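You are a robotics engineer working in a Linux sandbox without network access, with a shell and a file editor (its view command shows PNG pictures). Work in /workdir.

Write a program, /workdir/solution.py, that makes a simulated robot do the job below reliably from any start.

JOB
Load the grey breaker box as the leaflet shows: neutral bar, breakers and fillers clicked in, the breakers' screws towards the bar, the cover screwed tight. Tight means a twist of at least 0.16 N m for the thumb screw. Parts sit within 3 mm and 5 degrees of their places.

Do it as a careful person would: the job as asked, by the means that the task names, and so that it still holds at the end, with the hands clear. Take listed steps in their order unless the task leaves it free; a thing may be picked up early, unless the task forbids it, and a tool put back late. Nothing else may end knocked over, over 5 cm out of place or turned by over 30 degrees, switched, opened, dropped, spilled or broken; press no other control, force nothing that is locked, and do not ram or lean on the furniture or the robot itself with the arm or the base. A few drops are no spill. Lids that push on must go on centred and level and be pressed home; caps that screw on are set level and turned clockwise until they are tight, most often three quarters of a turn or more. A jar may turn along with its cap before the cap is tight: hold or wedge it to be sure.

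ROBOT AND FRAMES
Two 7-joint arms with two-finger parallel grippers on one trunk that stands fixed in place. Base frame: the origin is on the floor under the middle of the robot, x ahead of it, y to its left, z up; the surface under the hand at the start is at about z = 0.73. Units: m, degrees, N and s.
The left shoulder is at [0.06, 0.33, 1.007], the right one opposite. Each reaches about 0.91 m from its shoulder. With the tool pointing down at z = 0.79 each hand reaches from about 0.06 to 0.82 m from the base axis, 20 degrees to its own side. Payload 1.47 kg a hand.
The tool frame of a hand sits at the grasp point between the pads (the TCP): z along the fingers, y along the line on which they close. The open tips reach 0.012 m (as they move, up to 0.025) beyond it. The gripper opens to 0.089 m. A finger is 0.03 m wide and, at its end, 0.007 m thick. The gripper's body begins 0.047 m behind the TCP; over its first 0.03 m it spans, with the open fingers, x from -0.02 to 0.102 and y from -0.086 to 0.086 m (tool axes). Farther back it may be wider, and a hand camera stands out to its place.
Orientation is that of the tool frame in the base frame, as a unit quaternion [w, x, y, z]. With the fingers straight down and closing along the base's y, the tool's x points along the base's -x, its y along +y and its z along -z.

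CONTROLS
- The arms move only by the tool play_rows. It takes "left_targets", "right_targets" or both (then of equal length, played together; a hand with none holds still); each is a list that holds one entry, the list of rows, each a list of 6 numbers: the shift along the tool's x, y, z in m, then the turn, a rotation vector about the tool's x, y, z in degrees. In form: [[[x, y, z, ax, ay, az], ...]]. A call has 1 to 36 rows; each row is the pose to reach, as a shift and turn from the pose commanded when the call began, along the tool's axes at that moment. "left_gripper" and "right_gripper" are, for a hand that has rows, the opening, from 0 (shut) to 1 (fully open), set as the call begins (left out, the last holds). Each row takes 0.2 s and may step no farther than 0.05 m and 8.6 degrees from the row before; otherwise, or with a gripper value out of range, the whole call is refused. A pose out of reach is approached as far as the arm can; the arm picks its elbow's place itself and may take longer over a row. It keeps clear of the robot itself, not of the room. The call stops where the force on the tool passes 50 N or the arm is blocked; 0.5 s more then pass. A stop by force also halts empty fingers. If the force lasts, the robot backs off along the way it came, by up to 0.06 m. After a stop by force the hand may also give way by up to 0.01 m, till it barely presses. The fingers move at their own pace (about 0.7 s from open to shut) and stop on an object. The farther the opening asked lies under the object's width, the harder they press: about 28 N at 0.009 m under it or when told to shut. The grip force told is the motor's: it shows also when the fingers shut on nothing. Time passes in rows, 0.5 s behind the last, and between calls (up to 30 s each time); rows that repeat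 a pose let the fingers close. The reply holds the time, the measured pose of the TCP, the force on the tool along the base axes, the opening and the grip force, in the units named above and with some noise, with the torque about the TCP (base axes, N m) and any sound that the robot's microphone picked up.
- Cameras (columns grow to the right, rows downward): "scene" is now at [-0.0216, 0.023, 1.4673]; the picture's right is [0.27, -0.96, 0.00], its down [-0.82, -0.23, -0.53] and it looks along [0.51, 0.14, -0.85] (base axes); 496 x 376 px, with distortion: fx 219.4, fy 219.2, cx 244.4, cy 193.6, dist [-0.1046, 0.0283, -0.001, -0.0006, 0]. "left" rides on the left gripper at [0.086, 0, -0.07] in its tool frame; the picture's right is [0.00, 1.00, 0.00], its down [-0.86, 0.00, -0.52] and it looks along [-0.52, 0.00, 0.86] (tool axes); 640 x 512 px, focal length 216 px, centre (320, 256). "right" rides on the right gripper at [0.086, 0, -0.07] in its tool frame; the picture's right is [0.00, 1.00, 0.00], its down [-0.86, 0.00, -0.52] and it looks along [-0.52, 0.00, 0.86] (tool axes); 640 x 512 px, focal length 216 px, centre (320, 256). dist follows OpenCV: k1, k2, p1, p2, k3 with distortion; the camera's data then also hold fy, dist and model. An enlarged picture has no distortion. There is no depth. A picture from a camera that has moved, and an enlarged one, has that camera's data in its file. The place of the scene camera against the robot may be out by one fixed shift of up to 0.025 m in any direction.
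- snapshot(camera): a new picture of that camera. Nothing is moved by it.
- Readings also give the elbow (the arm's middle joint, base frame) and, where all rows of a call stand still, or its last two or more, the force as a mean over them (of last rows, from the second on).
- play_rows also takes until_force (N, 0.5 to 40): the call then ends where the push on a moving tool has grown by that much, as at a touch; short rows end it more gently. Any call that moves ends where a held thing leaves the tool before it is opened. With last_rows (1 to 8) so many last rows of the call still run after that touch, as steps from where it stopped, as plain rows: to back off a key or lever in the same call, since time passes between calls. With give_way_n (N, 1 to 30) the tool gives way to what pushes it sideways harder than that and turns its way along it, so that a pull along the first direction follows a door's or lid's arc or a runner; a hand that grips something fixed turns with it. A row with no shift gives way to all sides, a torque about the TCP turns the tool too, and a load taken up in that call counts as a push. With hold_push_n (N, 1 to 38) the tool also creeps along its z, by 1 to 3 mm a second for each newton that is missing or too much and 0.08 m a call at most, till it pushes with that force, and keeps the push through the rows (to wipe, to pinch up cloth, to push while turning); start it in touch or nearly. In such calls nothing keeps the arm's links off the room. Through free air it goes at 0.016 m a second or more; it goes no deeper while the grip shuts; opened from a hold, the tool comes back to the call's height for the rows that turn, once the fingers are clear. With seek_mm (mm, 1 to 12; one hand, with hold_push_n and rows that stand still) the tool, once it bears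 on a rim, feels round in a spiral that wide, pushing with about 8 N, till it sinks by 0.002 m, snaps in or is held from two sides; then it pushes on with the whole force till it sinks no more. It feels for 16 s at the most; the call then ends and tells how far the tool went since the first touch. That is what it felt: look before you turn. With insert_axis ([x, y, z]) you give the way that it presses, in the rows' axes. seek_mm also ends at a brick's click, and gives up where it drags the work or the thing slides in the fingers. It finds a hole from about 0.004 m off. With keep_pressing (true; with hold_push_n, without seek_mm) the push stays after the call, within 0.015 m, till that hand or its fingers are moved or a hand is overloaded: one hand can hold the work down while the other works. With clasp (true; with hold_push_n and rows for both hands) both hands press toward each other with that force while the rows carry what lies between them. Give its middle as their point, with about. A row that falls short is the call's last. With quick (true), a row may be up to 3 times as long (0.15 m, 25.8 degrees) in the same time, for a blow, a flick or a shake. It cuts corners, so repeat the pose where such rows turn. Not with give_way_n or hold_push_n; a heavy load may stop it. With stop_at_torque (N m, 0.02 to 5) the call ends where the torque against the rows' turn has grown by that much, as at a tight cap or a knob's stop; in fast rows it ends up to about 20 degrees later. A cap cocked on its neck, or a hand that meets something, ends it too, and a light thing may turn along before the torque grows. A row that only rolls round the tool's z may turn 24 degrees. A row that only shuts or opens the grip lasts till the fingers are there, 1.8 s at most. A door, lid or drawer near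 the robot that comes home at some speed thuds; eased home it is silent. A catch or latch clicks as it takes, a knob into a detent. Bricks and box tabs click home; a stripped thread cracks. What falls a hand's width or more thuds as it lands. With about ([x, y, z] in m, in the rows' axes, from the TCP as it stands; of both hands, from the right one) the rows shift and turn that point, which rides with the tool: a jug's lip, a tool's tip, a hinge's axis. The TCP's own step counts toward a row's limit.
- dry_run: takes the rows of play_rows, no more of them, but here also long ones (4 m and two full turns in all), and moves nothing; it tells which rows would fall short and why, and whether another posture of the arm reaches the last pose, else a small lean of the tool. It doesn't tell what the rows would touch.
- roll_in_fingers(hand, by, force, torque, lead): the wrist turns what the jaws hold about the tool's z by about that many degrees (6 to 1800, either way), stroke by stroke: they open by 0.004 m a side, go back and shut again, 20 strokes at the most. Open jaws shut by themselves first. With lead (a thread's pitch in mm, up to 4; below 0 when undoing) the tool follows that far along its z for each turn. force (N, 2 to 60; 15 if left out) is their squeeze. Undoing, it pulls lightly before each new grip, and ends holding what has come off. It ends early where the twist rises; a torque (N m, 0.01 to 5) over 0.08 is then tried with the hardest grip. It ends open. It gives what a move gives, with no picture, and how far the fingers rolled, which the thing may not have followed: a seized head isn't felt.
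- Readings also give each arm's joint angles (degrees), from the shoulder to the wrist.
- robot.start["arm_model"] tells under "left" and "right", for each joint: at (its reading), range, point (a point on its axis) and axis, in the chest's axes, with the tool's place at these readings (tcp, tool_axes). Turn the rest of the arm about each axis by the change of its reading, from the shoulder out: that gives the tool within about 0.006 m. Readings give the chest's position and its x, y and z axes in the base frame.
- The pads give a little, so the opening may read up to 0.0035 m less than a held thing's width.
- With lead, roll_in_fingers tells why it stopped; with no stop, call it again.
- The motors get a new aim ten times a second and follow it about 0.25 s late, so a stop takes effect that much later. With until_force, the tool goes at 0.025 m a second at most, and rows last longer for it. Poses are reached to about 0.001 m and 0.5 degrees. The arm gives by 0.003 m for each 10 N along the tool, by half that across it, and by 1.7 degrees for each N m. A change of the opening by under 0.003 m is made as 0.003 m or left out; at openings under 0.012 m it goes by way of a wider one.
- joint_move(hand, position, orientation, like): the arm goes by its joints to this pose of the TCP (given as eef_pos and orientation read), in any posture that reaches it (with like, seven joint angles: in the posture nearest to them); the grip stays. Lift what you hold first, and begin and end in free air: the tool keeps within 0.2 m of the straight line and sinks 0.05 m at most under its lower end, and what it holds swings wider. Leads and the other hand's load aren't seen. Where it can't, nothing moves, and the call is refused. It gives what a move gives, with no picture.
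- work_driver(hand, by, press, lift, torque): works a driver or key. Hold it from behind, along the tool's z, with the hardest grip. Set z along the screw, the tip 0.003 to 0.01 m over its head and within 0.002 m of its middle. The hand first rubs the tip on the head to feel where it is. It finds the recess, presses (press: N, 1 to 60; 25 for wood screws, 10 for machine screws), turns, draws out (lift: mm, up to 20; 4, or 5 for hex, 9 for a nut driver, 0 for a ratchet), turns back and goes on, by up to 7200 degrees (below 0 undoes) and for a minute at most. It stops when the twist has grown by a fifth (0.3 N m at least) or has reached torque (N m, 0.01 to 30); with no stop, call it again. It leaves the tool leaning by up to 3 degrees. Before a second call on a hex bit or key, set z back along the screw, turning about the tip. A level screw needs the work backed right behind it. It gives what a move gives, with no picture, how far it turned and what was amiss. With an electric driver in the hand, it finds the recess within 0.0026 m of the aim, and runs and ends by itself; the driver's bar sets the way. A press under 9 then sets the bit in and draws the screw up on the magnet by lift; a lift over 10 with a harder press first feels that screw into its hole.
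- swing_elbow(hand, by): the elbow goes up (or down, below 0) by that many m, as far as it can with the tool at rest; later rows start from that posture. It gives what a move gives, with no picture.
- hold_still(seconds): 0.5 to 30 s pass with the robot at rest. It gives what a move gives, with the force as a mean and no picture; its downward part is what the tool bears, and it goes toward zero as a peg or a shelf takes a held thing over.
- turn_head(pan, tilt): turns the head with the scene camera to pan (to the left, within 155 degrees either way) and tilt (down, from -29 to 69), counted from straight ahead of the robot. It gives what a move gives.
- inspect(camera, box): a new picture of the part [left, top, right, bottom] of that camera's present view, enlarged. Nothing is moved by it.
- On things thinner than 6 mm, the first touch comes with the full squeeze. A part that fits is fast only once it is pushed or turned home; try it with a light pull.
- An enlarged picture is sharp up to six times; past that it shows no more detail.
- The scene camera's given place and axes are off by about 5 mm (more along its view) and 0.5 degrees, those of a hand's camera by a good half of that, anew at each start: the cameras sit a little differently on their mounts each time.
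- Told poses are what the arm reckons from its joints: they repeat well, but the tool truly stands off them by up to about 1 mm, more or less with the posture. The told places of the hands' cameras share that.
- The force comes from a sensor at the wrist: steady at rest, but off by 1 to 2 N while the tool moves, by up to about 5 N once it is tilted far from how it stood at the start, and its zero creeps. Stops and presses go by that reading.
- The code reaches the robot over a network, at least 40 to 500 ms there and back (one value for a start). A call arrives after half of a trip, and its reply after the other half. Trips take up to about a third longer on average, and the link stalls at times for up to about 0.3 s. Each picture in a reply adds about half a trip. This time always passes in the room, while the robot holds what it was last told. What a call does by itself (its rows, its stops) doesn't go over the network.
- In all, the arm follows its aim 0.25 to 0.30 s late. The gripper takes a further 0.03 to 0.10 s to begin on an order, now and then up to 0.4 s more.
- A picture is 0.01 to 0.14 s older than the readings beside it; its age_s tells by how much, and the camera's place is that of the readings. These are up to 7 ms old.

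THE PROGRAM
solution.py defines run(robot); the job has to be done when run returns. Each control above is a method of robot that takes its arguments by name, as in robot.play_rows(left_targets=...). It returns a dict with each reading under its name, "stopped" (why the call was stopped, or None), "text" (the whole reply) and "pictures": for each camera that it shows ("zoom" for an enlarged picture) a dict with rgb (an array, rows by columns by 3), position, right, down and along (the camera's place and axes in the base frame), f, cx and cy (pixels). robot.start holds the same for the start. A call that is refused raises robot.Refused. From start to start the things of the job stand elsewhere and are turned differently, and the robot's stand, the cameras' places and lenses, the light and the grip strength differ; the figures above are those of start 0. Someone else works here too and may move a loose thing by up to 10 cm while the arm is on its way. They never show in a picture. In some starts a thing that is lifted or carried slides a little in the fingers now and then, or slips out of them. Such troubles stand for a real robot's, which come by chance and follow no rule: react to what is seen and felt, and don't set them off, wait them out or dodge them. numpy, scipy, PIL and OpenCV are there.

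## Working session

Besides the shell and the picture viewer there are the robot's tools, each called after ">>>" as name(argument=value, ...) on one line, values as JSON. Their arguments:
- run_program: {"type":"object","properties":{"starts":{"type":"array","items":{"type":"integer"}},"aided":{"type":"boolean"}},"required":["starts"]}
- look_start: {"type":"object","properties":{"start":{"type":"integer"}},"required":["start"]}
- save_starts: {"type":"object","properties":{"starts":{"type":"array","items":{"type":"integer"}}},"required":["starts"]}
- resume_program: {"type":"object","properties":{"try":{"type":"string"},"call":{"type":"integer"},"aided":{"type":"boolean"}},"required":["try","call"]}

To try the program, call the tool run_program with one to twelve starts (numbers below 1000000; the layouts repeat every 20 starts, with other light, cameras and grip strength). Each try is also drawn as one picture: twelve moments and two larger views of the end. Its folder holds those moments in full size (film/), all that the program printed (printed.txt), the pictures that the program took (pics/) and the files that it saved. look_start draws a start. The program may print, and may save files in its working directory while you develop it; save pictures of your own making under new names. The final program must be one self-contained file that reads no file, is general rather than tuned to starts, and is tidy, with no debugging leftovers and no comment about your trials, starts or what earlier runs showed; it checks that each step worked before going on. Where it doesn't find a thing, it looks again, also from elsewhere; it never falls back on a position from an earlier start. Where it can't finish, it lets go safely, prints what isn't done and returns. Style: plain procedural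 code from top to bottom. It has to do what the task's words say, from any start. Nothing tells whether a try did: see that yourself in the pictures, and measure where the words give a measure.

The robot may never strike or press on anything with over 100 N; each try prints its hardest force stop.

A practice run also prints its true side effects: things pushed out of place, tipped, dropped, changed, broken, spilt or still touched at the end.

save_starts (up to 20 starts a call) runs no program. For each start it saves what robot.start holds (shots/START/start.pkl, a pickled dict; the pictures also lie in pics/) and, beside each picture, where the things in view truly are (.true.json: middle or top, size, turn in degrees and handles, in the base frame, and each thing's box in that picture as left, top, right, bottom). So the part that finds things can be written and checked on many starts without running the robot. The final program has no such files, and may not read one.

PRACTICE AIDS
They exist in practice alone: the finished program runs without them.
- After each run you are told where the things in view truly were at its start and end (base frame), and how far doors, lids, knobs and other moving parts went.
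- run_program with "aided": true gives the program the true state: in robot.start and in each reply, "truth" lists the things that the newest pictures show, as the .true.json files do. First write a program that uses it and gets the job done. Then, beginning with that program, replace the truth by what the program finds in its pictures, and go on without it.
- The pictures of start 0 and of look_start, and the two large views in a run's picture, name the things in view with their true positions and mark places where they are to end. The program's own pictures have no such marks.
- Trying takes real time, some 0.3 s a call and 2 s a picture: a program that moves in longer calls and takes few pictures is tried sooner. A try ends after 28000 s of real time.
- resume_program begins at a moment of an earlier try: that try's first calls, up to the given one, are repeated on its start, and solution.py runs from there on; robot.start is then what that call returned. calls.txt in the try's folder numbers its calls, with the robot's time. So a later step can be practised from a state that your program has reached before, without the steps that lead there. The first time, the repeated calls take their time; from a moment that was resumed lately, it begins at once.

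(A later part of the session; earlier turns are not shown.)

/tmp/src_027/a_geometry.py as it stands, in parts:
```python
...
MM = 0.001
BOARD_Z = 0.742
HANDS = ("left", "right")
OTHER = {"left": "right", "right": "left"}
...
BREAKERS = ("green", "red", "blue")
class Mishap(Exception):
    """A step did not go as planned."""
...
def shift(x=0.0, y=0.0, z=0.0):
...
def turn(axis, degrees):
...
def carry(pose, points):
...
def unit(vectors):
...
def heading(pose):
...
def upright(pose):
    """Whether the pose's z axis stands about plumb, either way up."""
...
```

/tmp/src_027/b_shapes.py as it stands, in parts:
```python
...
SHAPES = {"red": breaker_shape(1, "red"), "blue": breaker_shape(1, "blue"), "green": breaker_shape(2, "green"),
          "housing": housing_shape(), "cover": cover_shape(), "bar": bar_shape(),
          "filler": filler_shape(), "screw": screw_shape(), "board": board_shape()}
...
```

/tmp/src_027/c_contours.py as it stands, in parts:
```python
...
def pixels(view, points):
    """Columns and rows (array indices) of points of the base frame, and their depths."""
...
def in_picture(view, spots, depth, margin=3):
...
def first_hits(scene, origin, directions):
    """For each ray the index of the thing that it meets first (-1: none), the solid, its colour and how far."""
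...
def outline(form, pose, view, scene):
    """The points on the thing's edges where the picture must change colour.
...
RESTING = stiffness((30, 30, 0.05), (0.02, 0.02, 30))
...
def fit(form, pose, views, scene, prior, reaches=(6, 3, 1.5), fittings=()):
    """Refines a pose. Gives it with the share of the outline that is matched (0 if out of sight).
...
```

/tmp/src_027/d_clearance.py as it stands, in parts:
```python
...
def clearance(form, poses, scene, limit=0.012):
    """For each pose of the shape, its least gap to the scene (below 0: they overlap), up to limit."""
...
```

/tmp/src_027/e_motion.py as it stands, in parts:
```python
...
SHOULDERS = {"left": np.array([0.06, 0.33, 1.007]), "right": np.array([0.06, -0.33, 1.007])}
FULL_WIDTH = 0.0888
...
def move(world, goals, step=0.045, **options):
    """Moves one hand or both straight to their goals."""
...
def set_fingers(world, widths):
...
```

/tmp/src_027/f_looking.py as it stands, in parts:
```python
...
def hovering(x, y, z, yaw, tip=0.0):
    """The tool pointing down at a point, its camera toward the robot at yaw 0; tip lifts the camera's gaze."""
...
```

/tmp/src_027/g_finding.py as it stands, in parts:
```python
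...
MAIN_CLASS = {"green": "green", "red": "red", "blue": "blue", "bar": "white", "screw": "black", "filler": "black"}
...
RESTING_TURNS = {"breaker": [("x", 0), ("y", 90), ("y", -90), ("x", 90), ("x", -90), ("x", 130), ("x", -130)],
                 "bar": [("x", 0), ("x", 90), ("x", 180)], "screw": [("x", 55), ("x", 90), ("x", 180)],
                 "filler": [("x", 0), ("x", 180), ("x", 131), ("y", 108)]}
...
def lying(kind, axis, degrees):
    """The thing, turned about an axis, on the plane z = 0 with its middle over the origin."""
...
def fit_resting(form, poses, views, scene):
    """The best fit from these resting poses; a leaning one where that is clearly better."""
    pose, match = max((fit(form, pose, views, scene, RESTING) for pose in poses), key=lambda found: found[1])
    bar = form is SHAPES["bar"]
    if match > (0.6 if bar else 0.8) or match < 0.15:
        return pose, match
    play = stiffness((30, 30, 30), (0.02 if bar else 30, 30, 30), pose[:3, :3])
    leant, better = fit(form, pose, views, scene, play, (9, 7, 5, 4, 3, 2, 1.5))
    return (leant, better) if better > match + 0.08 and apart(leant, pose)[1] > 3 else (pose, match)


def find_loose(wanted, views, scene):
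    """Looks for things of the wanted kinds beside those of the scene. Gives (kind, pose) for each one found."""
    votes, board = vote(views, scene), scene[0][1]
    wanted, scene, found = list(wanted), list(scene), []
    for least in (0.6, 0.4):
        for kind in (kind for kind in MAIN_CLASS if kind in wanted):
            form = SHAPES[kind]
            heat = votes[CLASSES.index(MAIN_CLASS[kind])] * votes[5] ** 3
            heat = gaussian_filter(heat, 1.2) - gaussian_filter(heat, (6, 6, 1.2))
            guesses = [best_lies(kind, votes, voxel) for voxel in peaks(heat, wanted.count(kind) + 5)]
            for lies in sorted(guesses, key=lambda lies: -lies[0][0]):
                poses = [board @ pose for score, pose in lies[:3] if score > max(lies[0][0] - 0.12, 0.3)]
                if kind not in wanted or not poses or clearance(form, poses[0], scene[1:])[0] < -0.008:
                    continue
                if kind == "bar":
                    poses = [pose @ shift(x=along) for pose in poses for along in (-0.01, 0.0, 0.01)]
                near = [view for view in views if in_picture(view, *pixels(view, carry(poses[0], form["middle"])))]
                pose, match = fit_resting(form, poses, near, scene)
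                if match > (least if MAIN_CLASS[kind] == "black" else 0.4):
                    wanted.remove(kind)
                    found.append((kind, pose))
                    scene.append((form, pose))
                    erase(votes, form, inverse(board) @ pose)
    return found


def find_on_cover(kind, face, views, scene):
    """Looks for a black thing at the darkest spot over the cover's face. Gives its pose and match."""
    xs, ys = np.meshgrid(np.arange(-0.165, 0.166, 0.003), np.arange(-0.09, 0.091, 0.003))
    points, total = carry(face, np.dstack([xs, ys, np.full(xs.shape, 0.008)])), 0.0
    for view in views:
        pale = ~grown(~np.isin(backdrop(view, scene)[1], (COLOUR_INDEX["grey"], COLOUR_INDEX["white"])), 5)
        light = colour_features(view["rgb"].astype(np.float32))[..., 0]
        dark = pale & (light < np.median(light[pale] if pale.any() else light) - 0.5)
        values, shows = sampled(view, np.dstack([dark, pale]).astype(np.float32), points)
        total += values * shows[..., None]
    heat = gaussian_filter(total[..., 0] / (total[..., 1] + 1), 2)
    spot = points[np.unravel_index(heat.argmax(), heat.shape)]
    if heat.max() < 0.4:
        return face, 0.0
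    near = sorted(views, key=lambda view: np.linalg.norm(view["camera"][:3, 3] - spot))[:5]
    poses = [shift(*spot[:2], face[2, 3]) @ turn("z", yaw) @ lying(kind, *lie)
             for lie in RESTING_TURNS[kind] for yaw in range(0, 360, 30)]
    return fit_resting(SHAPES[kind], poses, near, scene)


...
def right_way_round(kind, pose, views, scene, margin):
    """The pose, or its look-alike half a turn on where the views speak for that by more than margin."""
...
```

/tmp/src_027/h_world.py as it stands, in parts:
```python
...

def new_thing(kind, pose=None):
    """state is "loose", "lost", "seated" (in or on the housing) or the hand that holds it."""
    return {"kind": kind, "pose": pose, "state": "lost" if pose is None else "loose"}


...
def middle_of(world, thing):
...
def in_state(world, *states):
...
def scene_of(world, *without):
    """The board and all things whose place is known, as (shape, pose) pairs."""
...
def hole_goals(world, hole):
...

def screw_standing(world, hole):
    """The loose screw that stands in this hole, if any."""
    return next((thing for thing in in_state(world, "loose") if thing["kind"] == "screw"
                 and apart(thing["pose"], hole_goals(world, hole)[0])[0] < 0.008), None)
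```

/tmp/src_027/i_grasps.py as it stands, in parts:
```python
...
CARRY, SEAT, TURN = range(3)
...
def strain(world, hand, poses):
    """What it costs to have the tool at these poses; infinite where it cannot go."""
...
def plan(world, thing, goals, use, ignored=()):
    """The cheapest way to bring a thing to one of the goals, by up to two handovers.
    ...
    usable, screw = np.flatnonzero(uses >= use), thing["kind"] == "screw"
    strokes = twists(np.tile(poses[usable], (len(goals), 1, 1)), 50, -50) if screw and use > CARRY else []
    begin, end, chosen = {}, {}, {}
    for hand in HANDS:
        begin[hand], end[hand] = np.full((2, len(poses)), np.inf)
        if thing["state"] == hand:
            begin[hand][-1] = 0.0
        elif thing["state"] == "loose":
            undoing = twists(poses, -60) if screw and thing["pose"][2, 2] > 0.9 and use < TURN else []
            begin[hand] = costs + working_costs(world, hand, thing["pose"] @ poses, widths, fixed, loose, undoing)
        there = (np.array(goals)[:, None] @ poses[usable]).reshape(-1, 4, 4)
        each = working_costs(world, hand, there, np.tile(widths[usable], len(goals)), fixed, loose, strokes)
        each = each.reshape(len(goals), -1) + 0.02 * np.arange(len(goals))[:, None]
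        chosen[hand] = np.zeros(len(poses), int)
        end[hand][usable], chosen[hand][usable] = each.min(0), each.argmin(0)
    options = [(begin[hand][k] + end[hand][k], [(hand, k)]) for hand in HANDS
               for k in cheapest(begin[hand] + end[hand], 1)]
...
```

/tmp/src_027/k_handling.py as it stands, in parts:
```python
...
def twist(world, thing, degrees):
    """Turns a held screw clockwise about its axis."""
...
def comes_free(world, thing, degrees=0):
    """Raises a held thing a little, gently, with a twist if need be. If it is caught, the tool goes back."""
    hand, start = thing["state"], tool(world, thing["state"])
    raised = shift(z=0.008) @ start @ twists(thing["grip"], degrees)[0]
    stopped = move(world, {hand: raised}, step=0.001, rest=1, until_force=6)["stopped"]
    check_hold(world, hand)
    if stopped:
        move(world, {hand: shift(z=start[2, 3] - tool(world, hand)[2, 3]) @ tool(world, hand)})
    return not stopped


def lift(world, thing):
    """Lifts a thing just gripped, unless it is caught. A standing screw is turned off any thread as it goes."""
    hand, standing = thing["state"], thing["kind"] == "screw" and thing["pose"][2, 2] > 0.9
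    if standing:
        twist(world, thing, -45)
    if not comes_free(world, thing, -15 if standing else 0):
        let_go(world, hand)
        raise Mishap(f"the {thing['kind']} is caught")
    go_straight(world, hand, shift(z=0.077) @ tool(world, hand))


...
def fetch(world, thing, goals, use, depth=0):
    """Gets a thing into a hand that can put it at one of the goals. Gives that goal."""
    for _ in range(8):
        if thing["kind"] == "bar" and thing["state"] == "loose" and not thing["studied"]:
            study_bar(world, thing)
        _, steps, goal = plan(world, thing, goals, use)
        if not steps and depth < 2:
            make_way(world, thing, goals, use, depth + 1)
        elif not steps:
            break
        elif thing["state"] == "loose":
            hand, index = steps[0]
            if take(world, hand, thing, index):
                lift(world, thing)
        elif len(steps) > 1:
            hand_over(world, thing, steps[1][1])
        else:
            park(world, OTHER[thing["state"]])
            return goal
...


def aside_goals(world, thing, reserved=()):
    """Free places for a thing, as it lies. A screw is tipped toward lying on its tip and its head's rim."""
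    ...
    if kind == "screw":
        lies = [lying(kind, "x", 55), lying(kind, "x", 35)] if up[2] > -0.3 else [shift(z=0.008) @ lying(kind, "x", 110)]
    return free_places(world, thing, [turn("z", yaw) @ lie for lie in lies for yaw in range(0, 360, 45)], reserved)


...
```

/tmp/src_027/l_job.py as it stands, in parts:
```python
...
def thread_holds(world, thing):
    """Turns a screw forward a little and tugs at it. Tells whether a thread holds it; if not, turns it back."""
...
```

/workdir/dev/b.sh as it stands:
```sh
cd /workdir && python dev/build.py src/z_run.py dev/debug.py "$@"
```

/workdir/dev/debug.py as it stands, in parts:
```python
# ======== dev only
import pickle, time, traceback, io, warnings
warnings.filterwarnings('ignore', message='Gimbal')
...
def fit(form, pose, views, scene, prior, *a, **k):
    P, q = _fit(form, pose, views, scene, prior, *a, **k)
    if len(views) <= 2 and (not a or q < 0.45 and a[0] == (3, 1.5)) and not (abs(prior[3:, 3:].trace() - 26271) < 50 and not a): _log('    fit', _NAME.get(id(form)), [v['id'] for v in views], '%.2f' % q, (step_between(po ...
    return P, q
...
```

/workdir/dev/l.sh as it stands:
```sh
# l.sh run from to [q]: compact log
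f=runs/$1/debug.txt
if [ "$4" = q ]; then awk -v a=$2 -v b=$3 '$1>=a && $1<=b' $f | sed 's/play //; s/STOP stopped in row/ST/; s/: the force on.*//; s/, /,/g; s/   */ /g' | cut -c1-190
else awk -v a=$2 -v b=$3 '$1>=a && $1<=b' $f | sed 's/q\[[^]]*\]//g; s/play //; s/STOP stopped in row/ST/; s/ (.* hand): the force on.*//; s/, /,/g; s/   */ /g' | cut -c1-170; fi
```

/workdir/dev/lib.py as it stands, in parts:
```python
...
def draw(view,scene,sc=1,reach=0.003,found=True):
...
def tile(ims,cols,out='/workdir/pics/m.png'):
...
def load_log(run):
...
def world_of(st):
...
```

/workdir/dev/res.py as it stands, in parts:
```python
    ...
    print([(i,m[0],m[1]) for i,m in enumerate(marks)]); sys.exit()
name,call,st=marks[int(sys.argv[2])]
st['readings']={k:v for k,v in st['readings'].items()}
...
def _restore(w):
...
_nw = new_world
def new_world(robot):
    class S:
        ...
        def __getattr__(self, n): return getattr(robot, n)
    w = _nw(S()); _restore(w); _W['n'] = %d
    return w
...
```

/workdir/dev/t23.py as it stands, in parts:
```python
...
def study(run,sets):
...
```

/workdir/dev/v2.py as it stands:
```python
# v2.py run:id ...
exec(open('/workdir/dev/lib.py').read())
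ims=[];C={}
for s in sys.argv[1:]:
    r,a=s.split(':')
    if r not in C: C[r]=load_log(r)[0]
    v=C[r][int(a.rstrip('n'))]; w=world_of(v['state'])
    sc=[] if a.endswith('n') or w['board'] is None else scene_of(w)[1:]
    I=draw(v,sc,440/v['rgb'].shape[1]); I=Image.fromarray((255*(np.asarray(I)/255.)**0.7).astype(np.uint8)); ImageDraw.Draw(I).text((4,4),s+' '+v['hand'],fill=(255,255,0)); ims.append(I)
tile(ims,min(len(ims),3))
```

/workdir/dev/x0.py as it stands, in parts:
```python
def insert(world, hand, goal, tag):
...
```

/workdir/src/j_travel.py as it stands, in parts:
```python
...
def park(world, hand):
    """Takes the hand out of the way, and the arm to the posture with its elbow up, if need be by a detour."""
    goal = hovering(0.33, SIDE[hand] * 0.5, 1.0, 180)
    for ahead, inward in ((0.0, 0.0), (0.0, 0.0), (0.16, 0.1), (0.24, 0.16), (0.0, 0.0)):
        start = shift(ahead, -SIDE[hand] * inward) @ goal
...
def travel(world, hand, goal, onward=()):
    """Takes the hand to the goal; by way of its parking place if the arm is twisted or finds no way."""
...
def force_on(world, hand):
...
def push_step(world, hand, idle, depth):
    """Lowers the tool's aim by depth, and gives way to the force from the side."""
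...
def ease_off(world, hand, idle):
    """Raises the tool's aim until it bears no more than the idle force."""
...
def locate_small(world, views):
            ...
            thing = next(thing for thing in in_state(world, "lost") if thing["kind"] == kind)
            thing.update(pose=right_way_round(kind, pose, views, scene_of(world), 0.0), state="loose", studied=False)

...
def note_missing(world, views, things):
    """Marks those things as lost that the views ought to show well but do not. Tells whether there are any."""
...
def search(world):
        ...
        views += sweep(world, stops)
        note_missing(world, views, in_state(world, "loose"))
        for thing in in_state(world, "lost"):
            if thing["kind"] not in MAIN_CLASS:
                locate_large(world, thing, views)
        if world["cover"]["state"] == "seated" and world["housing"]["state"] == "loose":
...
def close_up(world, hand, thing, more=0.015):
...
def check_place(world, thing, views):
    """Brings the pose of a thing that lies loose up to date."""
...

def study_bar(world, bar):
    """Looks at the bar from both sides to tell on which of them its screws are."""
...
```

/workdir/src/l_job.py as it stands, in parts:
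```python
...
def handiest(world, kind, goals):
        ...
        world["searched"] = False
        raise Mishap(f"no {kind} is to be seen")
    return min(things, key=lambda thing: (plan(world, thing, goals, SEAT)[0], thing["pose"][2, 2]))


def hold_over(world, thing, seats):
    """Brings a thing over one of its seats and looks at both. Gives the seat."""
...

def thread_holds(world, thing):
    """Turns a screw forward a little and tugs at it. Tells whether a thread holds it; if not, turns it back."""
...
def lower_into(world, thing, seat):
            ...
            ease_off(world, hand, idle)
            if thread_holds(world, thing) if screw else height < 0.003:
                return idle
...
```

```bash
cd /workdir; cat src/c_contours.py; sed -n '/def load_log/,$p' dev/lib.py
```

```text
# ---------------------------------------------------------------- fitting shapes to pictures

CHROMA_WEIGHT = np.array([1.0, 1.6, 1.6])
STEPS = np.arange(-14, 15)


def colour_features(rgb):
    logs = np.log(np.maximum(rgb, 0) + 6.0)
    return np.stack([logs.mean(-1), logs[..., 0] - logs[..., 1], logs[..., 2] - logs[..., 1]], -1)


def pixels(view, points):
    """Columns and rows (array indices) of points of the base frame, and their depths."""
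    local = (points - view["camera"][:3, 3]) @ view["camera"][:3, :3]
    depth = np.maximum(local[..., 2], 1e-6)
    return local[..., :2] * (view["f"] / depth)[..., None] + view["centre"], local[..., 2]


def in_picture(view, spots, depth, margin=3):
    rows, columns = view["rgb"].shape[:2]
    return ((depth > 0.02) & (spots > margin).all(-1)
            & (spots[..., 0] < columns - 1 - margin) & (spots[..., 1] < rows - 1 - margin))


def first_hits(scene, origin, directions):
    """For each ray the index of the thing that it meets first (-1: none), the solid, its colour and how far."""
    nearest = np.full(len(directions), np.inf)
    things, solids = np.full(len(directions), -1), np.zeros(len(directions), int)
    colours = np.full(len(directions), COLOUR_INDEX["wood"])
    for index, (form, pose) in enumerate(scene):
        middle = carry(pose, form["middle"]) - origin
        near = np.flatnonzero(middle @ middle - (directions @ middle) ** 2 < form["radius"] ** 2)
        if not len(near):
            continue
        normals = form["planes"][..., :3].astype(np.float32)
        height = (normals @ carry(inverse(pose), origin) + form["planes"][..., 3]).astype(np.float32)
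        slope = np.tensordot((directions[near] @ pose[:3, :3]).astype(np.float32), normals, (1, 2))
        crossing = -height / np.where(slope == 0, 1e-12, slope)
        entries = np.where(slope < 0, crossing, -np.inf)
        enter = entries.max(2)
        enter[(enter > np.where(slope >= 0, crossing, np.inf).min(2)) | (enter < 0.012)] = np.inf
        closer = enter.min(1) < nearest[near]
        rays, which = near[closer], enter.argmin(1)[closer]
        nearest[rays], things[rays], solids[rays] = enter.min(1)[closer], index, which
        colours[rays] = form["colours"][which]
        if form is SHAPES["bar"]:
            # Bright metal: the faces that do not look up mirror the board.
            upward = normals[which, entries[closer, which].argmax(1)] @ pose[2, :3] > 0.6
            colours[rays[~upward]] = COLOUR_INDEX["board"]
    return things, solids, colours, nearest


def outline(form, pose, view, scene):
    """The points on the thing's edges where the picture must change colour.

    Gives the points and their outward normals in the base frame, the change of colour to be
    expected across each, and the solids that they lie on.
    """
    origin = view["camera"][:3, 3]
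    points, tangents, first, second = np.moveaxis(form["samples"], 1, 0)
    sight = carry(inverse(pose), origin) - points
    facing = 1 * ((first * sight).sum(1) > 0) + 1 * ((second * sight).sum(1) > 0)
    edge = facing > 0 if form is SHAPES["bar"] else facing == 1
    normals = unit(np.cross(sight, tangents))
    seen = np.where(((first * sight).sum(1) > 0) & ((facing == 1) | ((first - second) @ pose[2, :3] > 0)), 1, -1)
    inward = np.where(facing == 1, -(normals * (first + second)).sum(1), seen * (normals * (first - second)).sum(1))
    normals *= -np.sign(inward)[:, None]
    points, normals = carry(pose, points), normals @ pose[:3, :3].T
    chosen = np.flatnonzero(edge & in_picture(view, *pixels(view, points)))
    points, normals, owners = points[chosen], normals[chosen], form["owners"][chosen]
    if not len(chosen):
        return points, normals, normals, owners
    rays = np.vstack([unit(points + side * MM * normals - origin) for side in (-0.3, 0.3, 1.5)])
    hits = first_hits([(form, pose)] + scene + view["hands"], origin, rays)
    things, solids, colours, _ = (np.reshape(found, (3, -1)) for found in hits)
    change = (COLOUR_TABLE[colours[1]] - COLOUR_TABLE[colours[0]]) * CHROMA_WEIGHT
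    keep = ((things[0] == 0) & (solids[0] == owners) & (np.linalg.norm(change, axis=1) > 0.45)
            & (colours[1] == colours[2]) & (colours[1] != COLOUR_INDEX["hand"]))
    return points[keep], normals[keep], unit(change[keep]), owners[keep]


def probe(form, pose, view, scene, reach):
    """Looks across the outline, up to reach either way, for the expected changes of colour."""
    points, normals, change, owners = outline(form, pose, view, scene)
    if not len(points):
        return None
    spots, depth = pixels(view, points)
    step = np.maximum(reach / 11, 0.45 * depth / view["f"])
    across = pixels(view, points + normals * step[:, None])[0] - spots
    along = across[:, ::-1] * (1, -1)
    level = int(np.clip(np.round(np.log2(np.median(np.linalg.norm(across, axis=1)))), 0, 3))
    if level not in view["blurred"]:
        view["blurred"][level] = cv2.GaussianBlur(view["rgb"].astype(np.uint16) * 64, (0, 0), 0.7 * 2 ** level)
    profile = 0.0
    for aside in (-1.5, 0.0, 1.5):
        grid = (spots + aside * along)[:, None] + STEPS[:, None] * across[:, None]
        profile += cv2.remap(view["blurred"][level], grid.astype(np.float32), None, cv2.INTER_LINEAR,
                             borderMode=cv2.BORDER_REPLICATE) / (3 * 64)
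    features = colour_features(profile) * CHROMA_WEIGHT
    strength = np.einsum("nkc,nc->nk", features[:, 6:] - features[:, :-6], change)
    slope = np.linalg.norm(profile[:, 4:-2] - profile[:, 2:-4], axis=2)
    before, middle, after = slope[:, :-2], slope[:, 1:-1], slope[:, 2:]
    peak = (middle > before) & (middle >= after)
    place = STEPS[4:-4] + 0.5 * (before - after) / np.minimum(before - 2 * middle + after, -1e-6)
    sharpness = middle / np.maximum(slope.max(1, keepdims=True), 1e-6)
    return {"points": points, "normals": normals, "owners": owners, "pixel": depth / view["f"],
            "offsets": np.where(peak, place, 0) * step[:, None], "view": view,
            "strengths": np.where(peak, np.clip(strength[:, 1:-1] / 0.35, 0, 1) ** 2 * sharpness, 0)}


def settle(probes, levers, prior, pull, reach):
    """The small step that best lays the outlines on the edges found.

    levers tell how far each outline point moves outward for each unknown. prior is the
    stiffness that holds the step to pull. Gives the step and how well each point is matched.
    """
    offsets = np.vstack([p["offsets"] for p in probes])
    strengths = np.vstack([p["strengths"] for p in probes])
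    floor = np.maximum(0.35 * MM, 0.55 * np.concatenate([p["pixel"] for p in probes]))
    step = np.zeros(levers.shape[1])
    for width in reach * np.array([0.7, 0.7, 0.5, 0.5, 0.35, 0.35, 0.25, 0.25]):
        sigma = np.maximum(width, floor)
        misses = offsets - (levers @ step)[:, None]
        merits = strengths * np.exp(-0.5 * (misses / sigma[:, None]) ** 2)
        best = np.arange(len(merits)), merits.argmax(1)
        weights = merits[best] / (merits[best] + 0.15) / (3 * sigma) ** 2
        step += np.linalg.solve(levers.T @ (levers * weights[:, None]) + prior,
                                levers.T @ (weights * misses[best]) + prior @ (pull - step))
    misses = offsets - (levers @ step)[:, None]
    return step, (np.sqrt(strengths) * np.exp(-0.5 * (misses / (1.6 * floor[:, None])) ** 2)).max(1)


def motion_levers(found, pivot):
    return np.hstack([found["normals"], np.cross(found["points"] - pivot, found["normals"])])


def stiffness(shifts, turns, axes=np.eye(3)):
    """A prior from the play (mm and degrees) that is expected along and about the given axes."""
    blocks = np.kron(np.eye(2), axes)
    return blocks @ np.diag(np.r_[np.multiply(shifts, MM), np.radians(turns)] ** -2.0) @ blocks.T


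RESTING = stiffness((30, 30, 0.05), (0.02, 0.02, 30))
ABOUT_RESTING = stiffness((30, 30, 0.7), (0.15, 0.15, 30))


def fit(form, pose, views, scene, prior, reaches=(6, 3, 1.5), fittings=()):
    """Refines a pose. Gives it with the share of the outline that is matched (0 if out of sight).

    fittings are the (shape, pose) pairs that ride on the thing, in its own frame.
    """
    start, matched = pose, np.zeros(1)
    if form is SHAPES["screw"] and upright(pose):
        prior = prior + stiffness([np.inf] * 3, (np.inf, np.inf, 0.01), pose[:3, :3])
    for reach in np.multiply(reaches, MM):
        parts = [(form, pose)] + [(part, pose @ seat) for part, seat in fittings]
        probes = [found for index, part in enumerate(parts) for view in views
                  if (found := probe(*part, view, parts[:index] + parts[index + 1:] + scene, reach))]
        if sum(len(found["points"]) for found in probes) < 12:
            return start, 0.0
        pivot = carry(pose, form["middle"])
        step, matched = settle(probes, np.vstack([motion_levers(found, pivot) for found in probes]),
                               prior, step_between(pose, start, form["middle"]), reach)
        pose = nudged(pose, step, pivot)
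    return pose, float(matched.mean())


def fit_mounts(scene, free, views, reaches=(9, 6, 4, 2.5, 1.5)):
    """Finds how the cameras sit on the hands, together with the poses of the first free things of the scene."""
    start, scene = scene, list(scene)
    mounts = {hand: np.eye(4) for hand in HANDS}
    prior = block_diag(*[stiffness((6, 6, 12), (0.6, 0.6, 0.6))] * 2, *[RESTING] * free)
    for reach in np.multiply(reaches, MM):
        probes, levers = [], []
        pivots = [carry(pose, form["middle"]) for form, pose in scene[:free]]
        for view in views:
            view["camera"] = camera = view["told"] @ mounts[view["hand"]]
            for index, pivot in enumerate(pivots):
                found = probe(*scene[index], view, scene[:index] + scene[index + 1:], reach)
                if found:
                    lever = np.zeros((len(found["points"]), 2 + free, 6))
                    lever[:, 2 + index] = motion_levers(found, pivot)
                    lever[:, HANDS.index(view["hand"])] = (-motion_levers(found, camera[:3, 3])
                                                           @ np.kron(np.eye(2), camera[:3, :3]))
                    probes.append(found)
                    levers.append(lever.reshape(len(lever), -1))
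        pull = [step_between(mounts[hand], np.eye(4), np.zeros(3)) for hand in HANDS]
        pull += [step_between(pose, first, form["middle"]) for (form, pose), (_, first) in zip(scene[:free], start)]
        steps = settle(probes, np.vstack(levers), prior, np.concatenate(pull), reach)[0].reshape(-1, 6)
        for hand, step in zip(HANDS, steps):
            mounts[hand] = mounts[hand] @ nudged(np.eye(4), step, np.zeros(3))
        for index, pivot in enumerate(pivots):
            scene[index] = scene[index][0], nudged(scene[index][1], steps[2 + index], pivot)
    for view in views:
        view["camera"] = view["told"] @ mounts[view["hand"]]
    return mounts, [pose for _, pose in scene[:free]]
def load_log(run):
    V,marks,final=pickle.load(open(f'/workdir/runs/{run}/log.pkl','rb'))
    for v in V:
        v['jpg']=v['rgb']; v['rgb']=cv2.imdecode(v['rgb'],1); v['hands']=[(gripper_shape(round(w)),p) for w,p in v['hands']]
    return V,marks,final
def world_of(st):
    w=dict(st); w['things']=[dict(t) for t in st['things']]; w['housing'],w['cover']=w['things'][:2]; w['free holes']=st['free']; return w
def remount(V,st):
    for v in V: v['camera']=v['told']@st['mounts'][v['hand']]
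```

```bash
cd /workdir; python - <<'E'
import sys
sys.path.insert(0,'/workdir/dev'); from ed import *
rep('j_travel.py','((0.0, 0.0), (0.0, 0.0), (0.16, 0.1), (0.24, 0.16), (0.0, 0.0))','((0.0, 0.0), (0.24, 0.16), (0.3, 0.16), (0.0, 0.0))')
rep('g_finding.py','''def find_on_cover(kind, face, views, scene):''','''def all_lies(kind, spot, scene):
    """The poses in which a screw or a filler can lie at a spot, on whatever is there."""
    rays = unit(np.array([(0, 0, -1), (0.01, 0, -1), (-0.01, 0, -1), (0, 0.01, -1), (0, -0.01, -1)]))
    levels = np.maximum(spot[2] + 1 - first_hits(scene, spot + (0, 0, 1), rays)[3], TABLE_Z)
    poses = [shift(*spot[:2], level) @ turn("z", yaw) @ lying(kind, *lie)
             for level in {round(level, 3): level for level in levels}.values()
             for lie in RESTING_TURNS[kind] for yaw in range(0, 360, 20)]
    return [pose for index, pose in enumerate(poses) if not upright(pose) or kind == "filler" or index % 18 == 0]


def find_on_cover(kind, face, views, scene):''')
rep('g_finding.py','''    poses = [shift(*spot[:2], face[2, 3]) @ turn("z", yaw) @ lying(kind, *lie)
             for lie in RESTING_TURNS[kind] for yaw in range(0, 360, 30)]
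    return fit_resting(SHAPES[kind], poses, near, scene)''','''    return fit_resting(SHAPES[kind], all_lies(kind, spot, scene), near, scene)''')
rep('a_geometry.py','BOARD_Z = 0.742\n','TABLE_Z = 0.730\nBOARD_Z = 0.742\n')
E
cat > dev/t27.py <<'E'
from lib import *
V,marks,final=load_log('027_start66')
w=world_of(V[149]['state'])
t=min([t for t in w['things'] if t['kind']=='screw' and t['state']=='loose'],key=lambda t:np.linalg.norm(t['pose'][:2,3]-(0.553,-0.294)))
sc=scene_of(w,t); spot=middle_of(w,t); print(spot)
for views in ([V[149]],[V[148]],[V[148],V[149]]):
  for off in ((0,0,0),(0.005,0,0),(-0.004,0.005,0)):
    t0=time.time(); L=all_lies('screw',spot+off,sc)
    R=sorted([fit(SHAPES['screw'],p,views,sc,RESTING) for p in L],key=lambda f:-f[1])
    print(len(L),'%.1fs'%(time.time()-t0),[(round(m,2),np.round(p[:3,2],2).tolist(),np.round(carry(p,SHAPES['screw']['middle'])*1000).tolist()) for p,m in R[:1]],[round(m,2) for p,m in R[:6]])
tile([draw(V[149],[(SHAPES['screw'],R[0][0])]+sc,0.7)],1)
E
cd dev; python t27.py
```

```text
[ 0.5534 -0.2942  0.7613]
74 0.3s [(0.77, [-0.34, -0.75, 0.57], [556.0, -289.0, 771.0])] [0.77, 0.76, 0.76, 0.49, 0.48, 0.44]
74 0.3s [(0.77, [-0.34, -0.75, 0.57], [556.0, -289.0, 771.0])] [0.77, 0.76, 0.75, 0.56, 0.54, 0.46]
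37 0.2s [(0.76, [-0.34, -0.75, 0.57], [556.0, -289.0, 771.0])] [0.76, 0.76, 0.41, 0.39, 0.39, 0.37]
74 0.3s [(0.56, [-0.33, -0.75, 0.57], [556.0, -289.0, 771.0])] [0.56, 0.55, 0.54, 0.52, 0.51, 0.51]
74 0.3s [(0.56, [-0.32, -0.75, 0.57], [556.0, -289.0, 771.0])] [0.56, 0.55, 0.53, 0.51, 0.5, 0.5]
37 0.2s [(0.56, [-0.33, -0.75, 0.57], [556.0, -289.0, 771.0])] [0.56, 0.56, 0.49, 0.49, 0.49, 0.44]
74 0.6s [(0.85, [-0.59, -0.57, 0.57], [555.0, -292.0, 751.0])] [0.85, 0.84, 0.81, 0.79, 0.71, 0.66]
74 0.6s [(0.85, [-0.59, -0.56, 0.57], [555.0, -292.0, 751.0])] [0.85, 0.69, 0.67, 0.66, 0.66, 0.64]
37 0.3s [(0.66, [-0.33, -0.75, 0.57], [556.0, -289.0, 771.0])] [0.66, 0.66, 0.45, 0.44, 0.43, 0.41]
```

```bash
cd /workdir; python - <<'E'
import sys
sys.path.insert(0,'/workdir/dev'); from ed import *
rep('g_finding.py','''    return [pose for index, pose in enumerate(poses) if not upright(pose) or kind == "filler" or index % 18 == 0]''',
'''    return [pose for pose, gap in zip(poses, clearance(SHAPES[kind], poses, scene)) if gap > -0.004]''')
rep('g_finding.py','''    pose, match = max((fit(form, pose, views, scene, RESTING) for pose in poses), key=lambda found: found[1])
    bar''','''    pose, match = max((fit(form, pose, views, scene, RESTING) for pose in poses), key=lambda found: found[1],
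                      default=(None, 0.0))
    bar''')
rep('g_finding.py','''    near = sorted(views, key=lambda view: np.linalg.norm(view["camera"][:3, 3] - spot))[:5]
    return fit_resting(SHAPES[kind], all_lies(kind, spot, scene), near, scene)''','''    near = sorted(views, key=lambda view: np.linalg.norm(view["camera"][:3, 3] - spot))[:5]
    return fit_resting(SHAPES[kind], all_lies(kind, spot, scene), near, scene)''')
rep('g_finding.py','''                near = [view for view in views if in_picture(view, *pixels(view, carry(poses[0], form["middle"])))]
                pose, match = fit_resting(form, poses, near, scene)
                if match > (least if MAIN_CLASS[kind] == "black" else 0.4):''','''                spot, black = carry(poses[0], form["middle"]), MAIN_CLASS[kind] == "black"
                near = [view for view in views if in_picture(view, *pixels(view, spot))]
                pose, match = fit_resting(form, poses, near, scene)
                if black and 0.15 < match <= least < 0.5:
                    pose, match = fit_resting(form, all_lies(kind, spot, scene), near, scene)
                if match > (least if black else 0.4):''')
rep('j_travel.py','''            thing.update(pose=right_way_round(kind, pose, views, scene_of(world), 0.0), state="loose", studied=False)''',
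'''            thing.update(pose=right_way_round(kind, pose, views, scene_of(world), 0.0), state="loose")''')
fn('j_travel.py','study_bar','''def study(world, thing):
    """Looks at a thing closely from two sides to tell how it lies: the bar by its screws, others by their outline."""
    kind, middle, views = thing["kind"], middle_of(world, thing), []
    hand = min(HANDS, key=lambda hand: np.linalg.norm(SHOULDERS[hand] - middle))
    park(world, OTHER[hand])
    set_fingers(world, {hand: FULL_WIDTH})
    for side in (90, -90):
        asides = np.array([0, -35, 35, -70, 70])
        stops = np.array([hovering(*middle[:2], middle[2] + 0.133, heading(thing["pose"]) + side + aside)
                          for aside in asides])
        travel(world, hand, stops[np.argmin(strain(world, hand, stops) + 9 * (np.abs(asides) > 45))])
        views.append(close_up(world, hand, thing))
    scene = scene_of(world, thing)
    if kind != "bar":
        thing["pose"] = fit_resting(SHAPES[kind], [thing["pose"], *all_lies(kind, middle, scene)], views, scene)[0]
    check_place(world, thing, views)
    thing.update(pose=right_way_round(kind, thing["pose"], views, scene, 0.0), studied=True)
''')
rep('j_travel.py','''        note_missing(world, views, in_state(world, "loose"))
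        for thing in in_state(world, "lost"):
''','''        note_missing(world, views, in_state(world, "loose"))
        for thing in in_state(world, "lost"):
            thing["studied"] = thing["kind"] in BREAKERS
''')
rep('h_world.py','''def new_thing(kind, pose=None):
    """state is "loose", "lost", "seated" (in or on the housing) or the hand that holds it."""
    return {"kind": kind, "pose": pose, "state": "lost" if pose is None else "loose"}''',
'''def new_thing(kind):
    """state is "loose", "lost", "seated" (in or on the housing) or the hand that holds it."""
    return {"kind": kind, "pose": None, "state": "lost", "studied": kind != "bar"}''')
rep('h_world.py','''def screw_standing(world, hole):''','''def in_hole(thing):
    """Whether a loose thing is a screw that stands in a hole of the cover."""
    return thing["kind"] == "screw" and thing["pose"][2, 2] > 0.9 and thing["pose"][2, 3] > BOARD_Z + 0.04


def screw_standing(world, hole):''')
rep('i_grasps.py','''if screw and thing["pose"][2, 2] > 0.9 and use < TURN else []''','''if in_hole(thing) and use < TURN else []''')
rep('k_handling.py','''    """Lifts a thing just gripped, unless it is caught. A standing screw is turned off any thread as it goes."""
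    hand, standing = thing["state"], thing["kind"] == "screw" and thing["pose"][2, 2] > 0.9
    if standing:
        twist(world, thing, -45)
    if not comes_free(world, thing, -15 if standing else 0):''','''    """Lifts a thing just gripped, unless it is caught. A screw in a hole is turned off the thread as it goes."""
    hand = thing["state"]
    if in_hole(thing):
        twist(world, thing, -45)
    if not comes_free(world, thing, -15 if in_hole(thing) else 0):''')
rep('k_handling.py','''    stopped = move(world, {hand: raised}, step=0.001, rest=1, until_force=6)["stopped"]''',
'''    most = 6 if thing["kind"] in MAIN_CLASS else 14
    stopped = move(world, {hand: raised}, step=0.001, rest=1, until_force=most)["stopped"]''')
rep('k_handling.py','''        if thing["kind"] == "bar" and thing["state"] == "loose" and not thing["studied"]:
            study_bar(world, thing)
''','')
rep('k_handling.py','''        lies = [lying(kind, "x", 55), lying(kind, "x", 35)] if up[2] > -0.3 else [shift(z=0.008) @ lying(kind, "x", 110)]
''','''        lies = [lying(kind, "x", degrees) for degrees in (55, 35)]
        if up[2] < -0.3:
            lies = [shift(z=0.008) @ lying(kind, "x", 110)]
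''')
rep('l_job.py','''        raise Mishap(f"no {kind} is to be seen")
''','''        raise Mishap(f"no {kind} is to be seen")
    for thing in things:
        if not thing["studied"]:
            study(world, thing)
''')
fn('l_job.py','thread_holds','''def thread_holds(world, thing, idle):
    """Turns a screw forward under a light push and tugs at it. Tells whether a thread holds it, or turns it back."""
    hand = thing["state"]
    for _ in range(3):
        push_step(world, hand, idle, 0.0004 * (3 - (force_on(world, hand) - idle)[2]))
    twist(world, thing, 45)
    ease_off(world, hand, idle)
    if not comes_free(world, thing):
        return True
    twist(world, thing, -45)
    return False
''')
rep('l_job.py','thread_holds(world, thing) if','thread_holds(world, thing, idle) if')
E
sed -i 's/study_bar/study/' dev/debug.py; grep -n "new_thing\|studied" src/*.py dev/debug.py | cut -c1-140; sh dev/b.sh
```

```text
src/h_world.py:5:def new_thing(kind):
src/h_world.py:7:    return {"kind": kind, "pose": None, "state": "lost", "studied": kind != "bar"}
src/j_travel.py:217:            thing["studied"] = thing["kind"] in BREAKERS
src/j_travel.py:284:    thing.update(pose=right_way_round(kind, thing["pose"], views, scene, 0.0), studied=True)
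src/l_job.py:31:        if not thing["studied"]:
src/z_run.py:4:    housing, cover = new_thing("housing"), new_thing("cover")
src/z_run.py:10:            "housing": housing, "cover": cover, "things": [housing, cover] + [new_thing(kind) for kind in kit]}
2137 lines
```

```bash
cd /workdir; python - <<'E'
import sys
sys.path.insert(0,'/workdir/dev'); from ed import *
rep('k_handling.py','''        lies = [lying(kind, "x", degrees) for degrees in (55, 35)]
        if up[2] < -0.3:
            lies = [shift(z=0.008) @ lying(kind, "x", 110)]
''','''        lies = [lying(kind, "x", degrees) for degrees in (55, 35)]
        if up[2] < -0.3:
            lies = [shift(z=0.008) @ lying(kind, "x", 110)]
        if thing["state"] in HANDS:
            spin = heading(thing["grip"] @ turn("z", 90))
            lies = [lie @ turn("z", half - spin) for lie in lies for half in (0, 180)]
''')
E
cat > dev/t28.py <<'E'
from lib import *
V,marks,final=load_log('027_start66')
print([(i,m[0],m[1]) for i,m in enumerate(marks)][9:])
w=world_of(final)
w=world_of(V[153]['state']); t=in_state(w,'right')[0]; t0=time.time(); print(plan(w,t,aside_goals(w,t),CARRY)[:2],time.time()-t0)
w=world_of(marks[11][2])
for t in in_state(w,'loose'):
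    if t['kind']=='screw': print(t['pose'][:3,3],[plan(w,t,hole_goals(w,h),SEAT)[:2] for h in w['free holes']])
V,marks,final=load_log('027_start65'); w=world_of(marks[-2][2])
for t in in_state(w,'loose'):
    if t['kind']=='screw': print(t['pose'][:3,3],[plan(w,t,hole_goals(w,h),SEAT)[:2] for h in w['free holes']])
E
cd dev; python t28.py
```

```text
[(9, 'put_cover_on', 379), (10, 'screw_in', 398), (11, 'screw_in', 479), (12, 'screw_in', 515), (13, 'screw_in', 537), (14, 'screw_in', 559), (15, 'screw_in', 583), (16, 'screw_in', 605), (17, 'screw_in', 627), (18, 'screw_in', 697)]
(np.float64(1.2674270733790054), [('right', np.int64(84))]) 1.876587152481079
[ 0.5762 -0.2383  0.749 ] [(np.float64(2.6019578637302843), [('right', np.int64(0))]), (np.float64(3.240569961435795), [('right', np.int64(0))]), (np.float64(2.587357748496098), [('right', np.int64(0))])]
[ 0.5242 -0.2382  0.749 ] [(np.float64(2.7039149727869294), [('right', np.int64(8))]), (np.float64(3.4025270704924386), [('right', np.int64(8))]), (np.float64(2.5093148575527424), [('right', np.int64(8))])]
[ 0.524  -0.2902  0.749 ] [(np.float64(2.5961244371709515), [('right', np.int64(9))]), (np.float64(3.2347412966132243), [('right', np.int64(0))]), (np.float64(2.421524321936764), [('right', np.int64(9))])]
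[ 0.659  -0.1945  0.749 ] [(np.float64(2.4475129009475967), [('right', np.int64(2))])]
```

```bash
cd /workdir; python - <<'E'
s=open('dev/res.py').read()
s=s.replace("name,call,st=marks[int(sys.argv[2])]","""if sys.argv[2][0]=='c':
    call=int(sys.argv[2][1:]); v=next(v for v in V if v['call']>call); name,st='view %d'%v['id'],v['state']
else: name,call,st=marks[int(sys.argv[2])]
for t in st['things']: t.setdefault('studied',True)""")
s=s.replace("w = _nw(S()); _restore(w);","w = _nw(S()); _restore(w); w['readings'].update({k: v for k, v in robot.start.items() if k != 'pictures'}); w['searched'] = False;")
open('dev/res.py','w').write(s)
E
python dev/res.py 027_start66 c495; sed -n '493,496p' runs/027_start66/calls.txt
```

```text
2158 lines
view 76 call 495
493 1036.2 s play_rows
494 1036.5 s dry_run
495 1037.8 s play_rows
496 1038.0 s dry_run
```

>>> resume_program(try="027_start66", call=495)

```text
start 66: the program ran to its end; ended at 1994 s after 389 calls; force stops 0; side effects: none; picture: runs/029_start66/film.png
truly, at the start (base frame, m): breaker housing middle [0.592, -0.044, 0.773], turned -85.0 degrees; breaker cover middle [0.548, 0.351, 0.77], turned -90.0 degrees; neutral bar middle [0.375, 0.365, 0.747], turned -4.0 degrees; double breaker middle [0.317, 0.305, 0.767], turned -89.0 degrees; twenty amp breaker middle [0.371, 0.027, 0.778], turned -90.0 degrees; fifteen amp breaker middle [0.372, 0.147, 0.778], turned -90.0 degrees; twenty amp breaker middle [0.31, -0.143, 0.754], turned -20.0 degrees; twenty amp breaker middle [0.372, 0.207, 0.778], turned -90.0 degrees; fifteen amp breaker middle [0.371, -0.033, 0.778], turned -90.0 degrees; fifteen amp breaker middle [0.437, 0.098, 0.754], turned -120.0 degrees; filler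 plate middle [0.394, -0.295, 0.755], turned 6.0 degrees; filler plate middle [0.333, -0.293, 0.755], turned 168.0 degrees; thumb screw middle [0.524, -0.238, 0.761], turned -90.0 degrees; thumb screw middle [0.576, -0.238, 0.761], turned -90.0 degrees; thumb screw middle [0.524, -0.29, 0.761], turned -90.0 degrees; thumb screw middle [0.576, -0.29, 0.761], turned -90.0 degrees
truly, at the end (base frame, m): breaker housing middle [0.592, -0.045, 0.773], turned -85.0 degrees; breaker cover middle [0.592, -0.046, 0.812], turned -85.0 degrees; double breaker middle [0.597, 0.057, 0.791], turned -84.0 degrees; twenty amp breaker middle [0.6, 0.019, 0.791], turned -84.0 degrees; fifteen amp breaker middle [0.603, -0.006, 0.791], turned -85.0 degrees; twenty amp breaker middle [0.61, -0.082, 0.791], turned -84.0 degrees; twenty amp breaker middle [0.605, -0.031, 0.791], turned -84.0 degrees; fifteen amp breaker middle [0.613, -0.107, 0.791], turned -85.0 degrees; fifteen amp breaker middle [0.615, -0.132, 0.791], turned -85.0 degrees; filler plate middle [0.394, -0.295, 0.755], turned 6.0 degrees; filler plate middle [0.333, -0.293, 0.755], turned 168.0 degrees; thumb screw middle [0.506, 0.094, 0.81], turned 161.0 degrees; thumb screw middle [0.677, -0.185, 0.81], turned 76.0 degrees; thumb screw middle [0.638, -0.216, 0.754], turned -177.0 degrees; thumb screw middle [0.649, 0.108, 0.81], turned 98.0 degrees
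Trying again: the screw has slipped out of the right hand
Trying again: no screw is to be seen
Trying again: no screw is to be seen
Trying again: no screw is to be seen
Trying again: no screw is to be seen
Trying again: no screw is to be seen
Trying again: no screw is to be seen
Stopped: no screw is to be seen. Not done: thumb screw 4, filler in slot 6, filler in slot 10.
calls 884 views 158 clock 1994.2 real 1490 seated 12
```

```bash
cd /workdir; sh dev/l.sh 029_start66 0 1800 | grep -v ' #\|plan screw loose' | cut -c1-110 | head -40; grep -B6 '!!!! the screw has' runs/029_start66/debug.txt | sed 's/q\[[^]]*\]//' | cut -c1-120; python - <<'E'
import pickle
V=pickle.load(open('/workdir/runs/029_start66/log.pkl','rb'))[0]
print([(v['id'],v['call']) for v in V][26:56])
E
```

```text
1037.8 SEARCH
1061.4 SCREW_IN (146.5,71.5)
1061.4 STUDY screw [576.2,-238.3,749.0] [0.0,-0.0,-91.9]
1083.5 fit screw [12,13] 0.85 [-0.2,-0.2,0.0,-0.0,0.0,0.0] 
1083.5 fit screw [12,13] 0.42 [1.4,4.0,-0.0,-0.0,0.0,13.1] 
1083.5 fit screw [12,13] 0.45 [1.1,4.0,-0.0,-0.0,-0.0,-0.1] 
1083.5 fit screw [12,13] 0.42 [0.1,3.7,-0.0,0.0,0.0,-6.9] 
1083.5 fit screw [12,13] 0.38 [-1.7,1.6,-0.0,0.0,0.0,0.7] 
1083.5 fit screw [12,13] 0.43 [-2.3,0.7,-0.0,0.0,0.0,-3.4] 
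1083.5 fit screw [12,13] 0.45 [-2.4,-0.2,-0.0,0.0,0.0,-11.2] 
1083.5 fit screw [12,13] 0.40 [-2.2,-1.0,-0.0,0.0,0.0,-20.5] 
1083.5 fit screw [12,13] 0.36 [-1.0,-3.4,-0.0,-0.0,0.0,-9.1] 
1083.5 fit screw [12,13] 0.38 [1.0,-4.8,-0.0,-0.0,0.0,3.3] 
1083.5 fit screw [12,13] 0.33 [-1.4,-3.1,-0.0,-0.0,-0.0,13.6] 
1083.5 fit screw [12,13] 0.42 [1.0,-1.5,-0.0,0.0,-0.0,27.9] 
1083.5 fit screw [12,13] 0.44 [1.6,-1.0,-0.0,-0.0,-0.0,16.9] 
1083.5 fit screw [12,13] 0.42 [2.0,-0.8,-0.0,-0.0,-0.0,3.2] 
1083.5 fit screw [12,13] 0.40 [2.0,-0.1,-0.0,-0.0,-0.0,-8.5] 
1083.5 fit screw [12,13] 0.41 [2.1,3.1,-0.0,0.0,0.0,5.2] 
1083.5 fit screw [12,13] 0.41 [1.4,4.0,0.0,-0.0,0.0,0.5] 
1083.5 fit screw [12,13] 0.37 [0.8,4.6,0.0,-0.0,0.0,-7.6] 
1083.5 fit screw [12,13] 0.33 [2.0,3.2,-0.0,0.0,-0.0,-0.3] 
1083.5 fit screw [12,13] 0.23 [2.9,4.3,-0.0,0.0,-0.0,-14.1] 
1083.5 fit screw [12,13] 0.27 [0.7,4.9,-0.0,-0.0,-0.0,-5.1] 
1083.5 fit screw [12,13] 0.27 [-0.8,3.5,-0.0,-0.0,-0.0,-4.6] 
1083.5 fit screw [12,13] 0.28 [-2.1,3.0,-0.0,0.0,0.0,-12.3] 
1083.5 fit screw [12,13] 0.35 [-6.0,1.0,-0.0,-0.0,0.0,0.4] 
1083.5 fit screw [12,13] 0.33 [-5.1,-1.0,-0.0,-0.0,0.0,-4.6] 
1083.5 fit screw [12,13] 0.29 [-3.3,-2.6,-0.0,-0.0,0.0,-6.2] 
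1083.5 fit screw [12,13] 0.24 [-1.5,-3.5,0.0,0.0,-0.0,-8.4] 
1083.5 fit screw [12,13] 0.18 [0.5,-2.1,-0.0,-0.0,0.0,-1.0] 
1083.5 fit screw [12,13] 0.28 [0.8,-4.3,-0.0,-0.0,0.0,27.3] 
1083.5 fit screw [12,13] 0.29 [1.1,-4.4,0.0,-0.0,-0.0,10.2] 
1083.5 fit screw [12,13] 0.34 [4.0,-3.3,-0.0,0.0,0.0,11.4] 
1083.5 fit screw [12,13] 0.34 [4.5,-2.9,-0.0,0.0,0.0,-3.0] 
1083.5 fit screw [12,13] 0.33 [6.1,-1.4,-0.0,0.0,0.0,-5.2] 
1083.5 fit screw [12,13] 0.23 [4.1,2.7,-0.0,-0.0,-0.0,4.9] 
1083.5 fit screw [12,13] 0.25 [1.7,4.5,0.0,-0.0,0.0,8.6] 
1083.5 fit screw [12,13] 0.21 [0.3,4.0,-0.0,0.0,-0.0,9.2] 
1083.5 fit screw [12,13] 0.21 [1.5,3.3,-0.0,0.0,-0.0,3.5] 
1564.0       #646 play r [553.5, -301.7, 790.0] F[0.1, 0.1, -0.7] w34.3    
1565.8       #647 play r [553.5, -301.6, 790.1] F[0.5, 0.3, -0.5] w24.0    
1568.5       #648 play r [553.4, -301.9, 797.4] F[-0.1, 0.2, -0.8] w24.0    
1570.3       #649 play r [553.4, -301.5, 874.9] F[0.0, 0.1, -1.0] w24.0    
1570.3    plan screw right 1.2 [('r', 84)] 
1573.3       #651 play r [546.6, -251.3, 896.7] F[0.1, 0.1, -0.8] w0.0   heard: thud STOP stopped in row 9 (right hand):
1573.3 !!!! the screw has slipped out of the right hand
[(26, 602), (27, 603), (28, 623), (29, 624), (30, 643), (31, 644), (32, 655), (33, 656), (34, 658), (35, 659), (36, 661), (37, 662), (38, 664), (39, 665), (40, 667), (41, 668), (42, 670), (43, 671), (44, 674), (45, 675), (46, 677), (47, 678), (48, 680), (49, 681), (50, 688), (51, 689), (52, 691), (53, 692), (54, 694), (55, 695)]
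```

```bash
cd /workdir; python - <<'E'
s=open('dev/debug.py').read()
s=s.replace("if len(views) <= 2 and (not a","if len(views) <= 2 and sys._getframe(1).f_code.co_name == 'refit' and (not a").replace("import pickle, time,","import sys, pickle, time,")
open('dev/debug.py','w').write(s)
E
sh dev/l.sh 029_start66 0 1800 | grep -v ' #\|plan screw loose inf\|fit screw \[[0-9]*,' | cut -c1-110 | grep -v 'plan' | head -40; python dev/v2.py 029_start66:3 029_start66:5 029_start66:7 029_start66:30 029_start66:31 029_start66:35
```

```text
1037.8 SEARCH
1061.4 SCREW_IN (146.5,71.5)
1061.4 STUDY screw [576.2,-238.3,749.0] [0.0,-0.0,-91.9]
1083.5 STUDY screw [524.2,-238.2,749.0] [-0.0,-0.0,-147.0]
1096.5 STUDY screw [556.6,-295.8,751.7] [11.0,8.5,-149.3]
1111.9 HOLD_OVER screw [575.9,-238.5,749.0] [-0.0,-0.0,-91.9]
1111.9 TAKE right screw [575.9,-238.5,749.0] [-0.0,-0.0,-91.9] 0
1137.8 grip [21] 0.80
1137.8 LOWER_INTO screw [675.5,-185.6,887.7] [0.3,-0.0,-85.1]
1163.2 TAKE right screw [677.1,-184.5,803.2] [0.1,-0.1,-84.6] 0
1326.4 SCREW_IN (-146.5,-71.5)
1326.4 HOLD_OVER screw [523.7,-238.2,749.0] [0.0,-0.0,-147.0]
1326.4 TAKE right screw [523.7,-238.2,749.0] [0.0,-0.0,-147.0] 8
1355.0 grip [27] 0.81
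1355.0 LOWER_INTO screw [506.4,94.1,889.0] [-0.2,-0.1,-54.5]
1380.0 TAKE left screw [506.9,93.5,801.8] [0.1,-0.2,-54.6] 6
1547.4 SCREW_IN (146.5,-71.5)
1547.4 HOLD_OVER screw [556.5,-295.5,751.7] [11.0,8.5,-149.3]
1547.4 TAKE right screw [556.5,-295.5,751.7] [11.0,8.5,-149.3] 21
1573.3 !!!! the screw has slipped out of the right hand
1573.3 SEARCH
1615.3 SCREW_IN (146.5,-71.5)
1615.3 !!!! no screw is to be seen
1615.3 SEARCH
1675.0 SCREW_IN (146.5,-71.5)
1675.0 !!!! no screw is to be seen
1675.0 SEARCH
1734.0 SCREW_IN (146.5,-71.5)
1734.0 !!!! no screw is to be seen
1734.0 SEARCH
1793.5 SCREW_IN (146.5,-71.5)
1793.5 !!!! no screw is to be seen
1793.5 SEARCH
```

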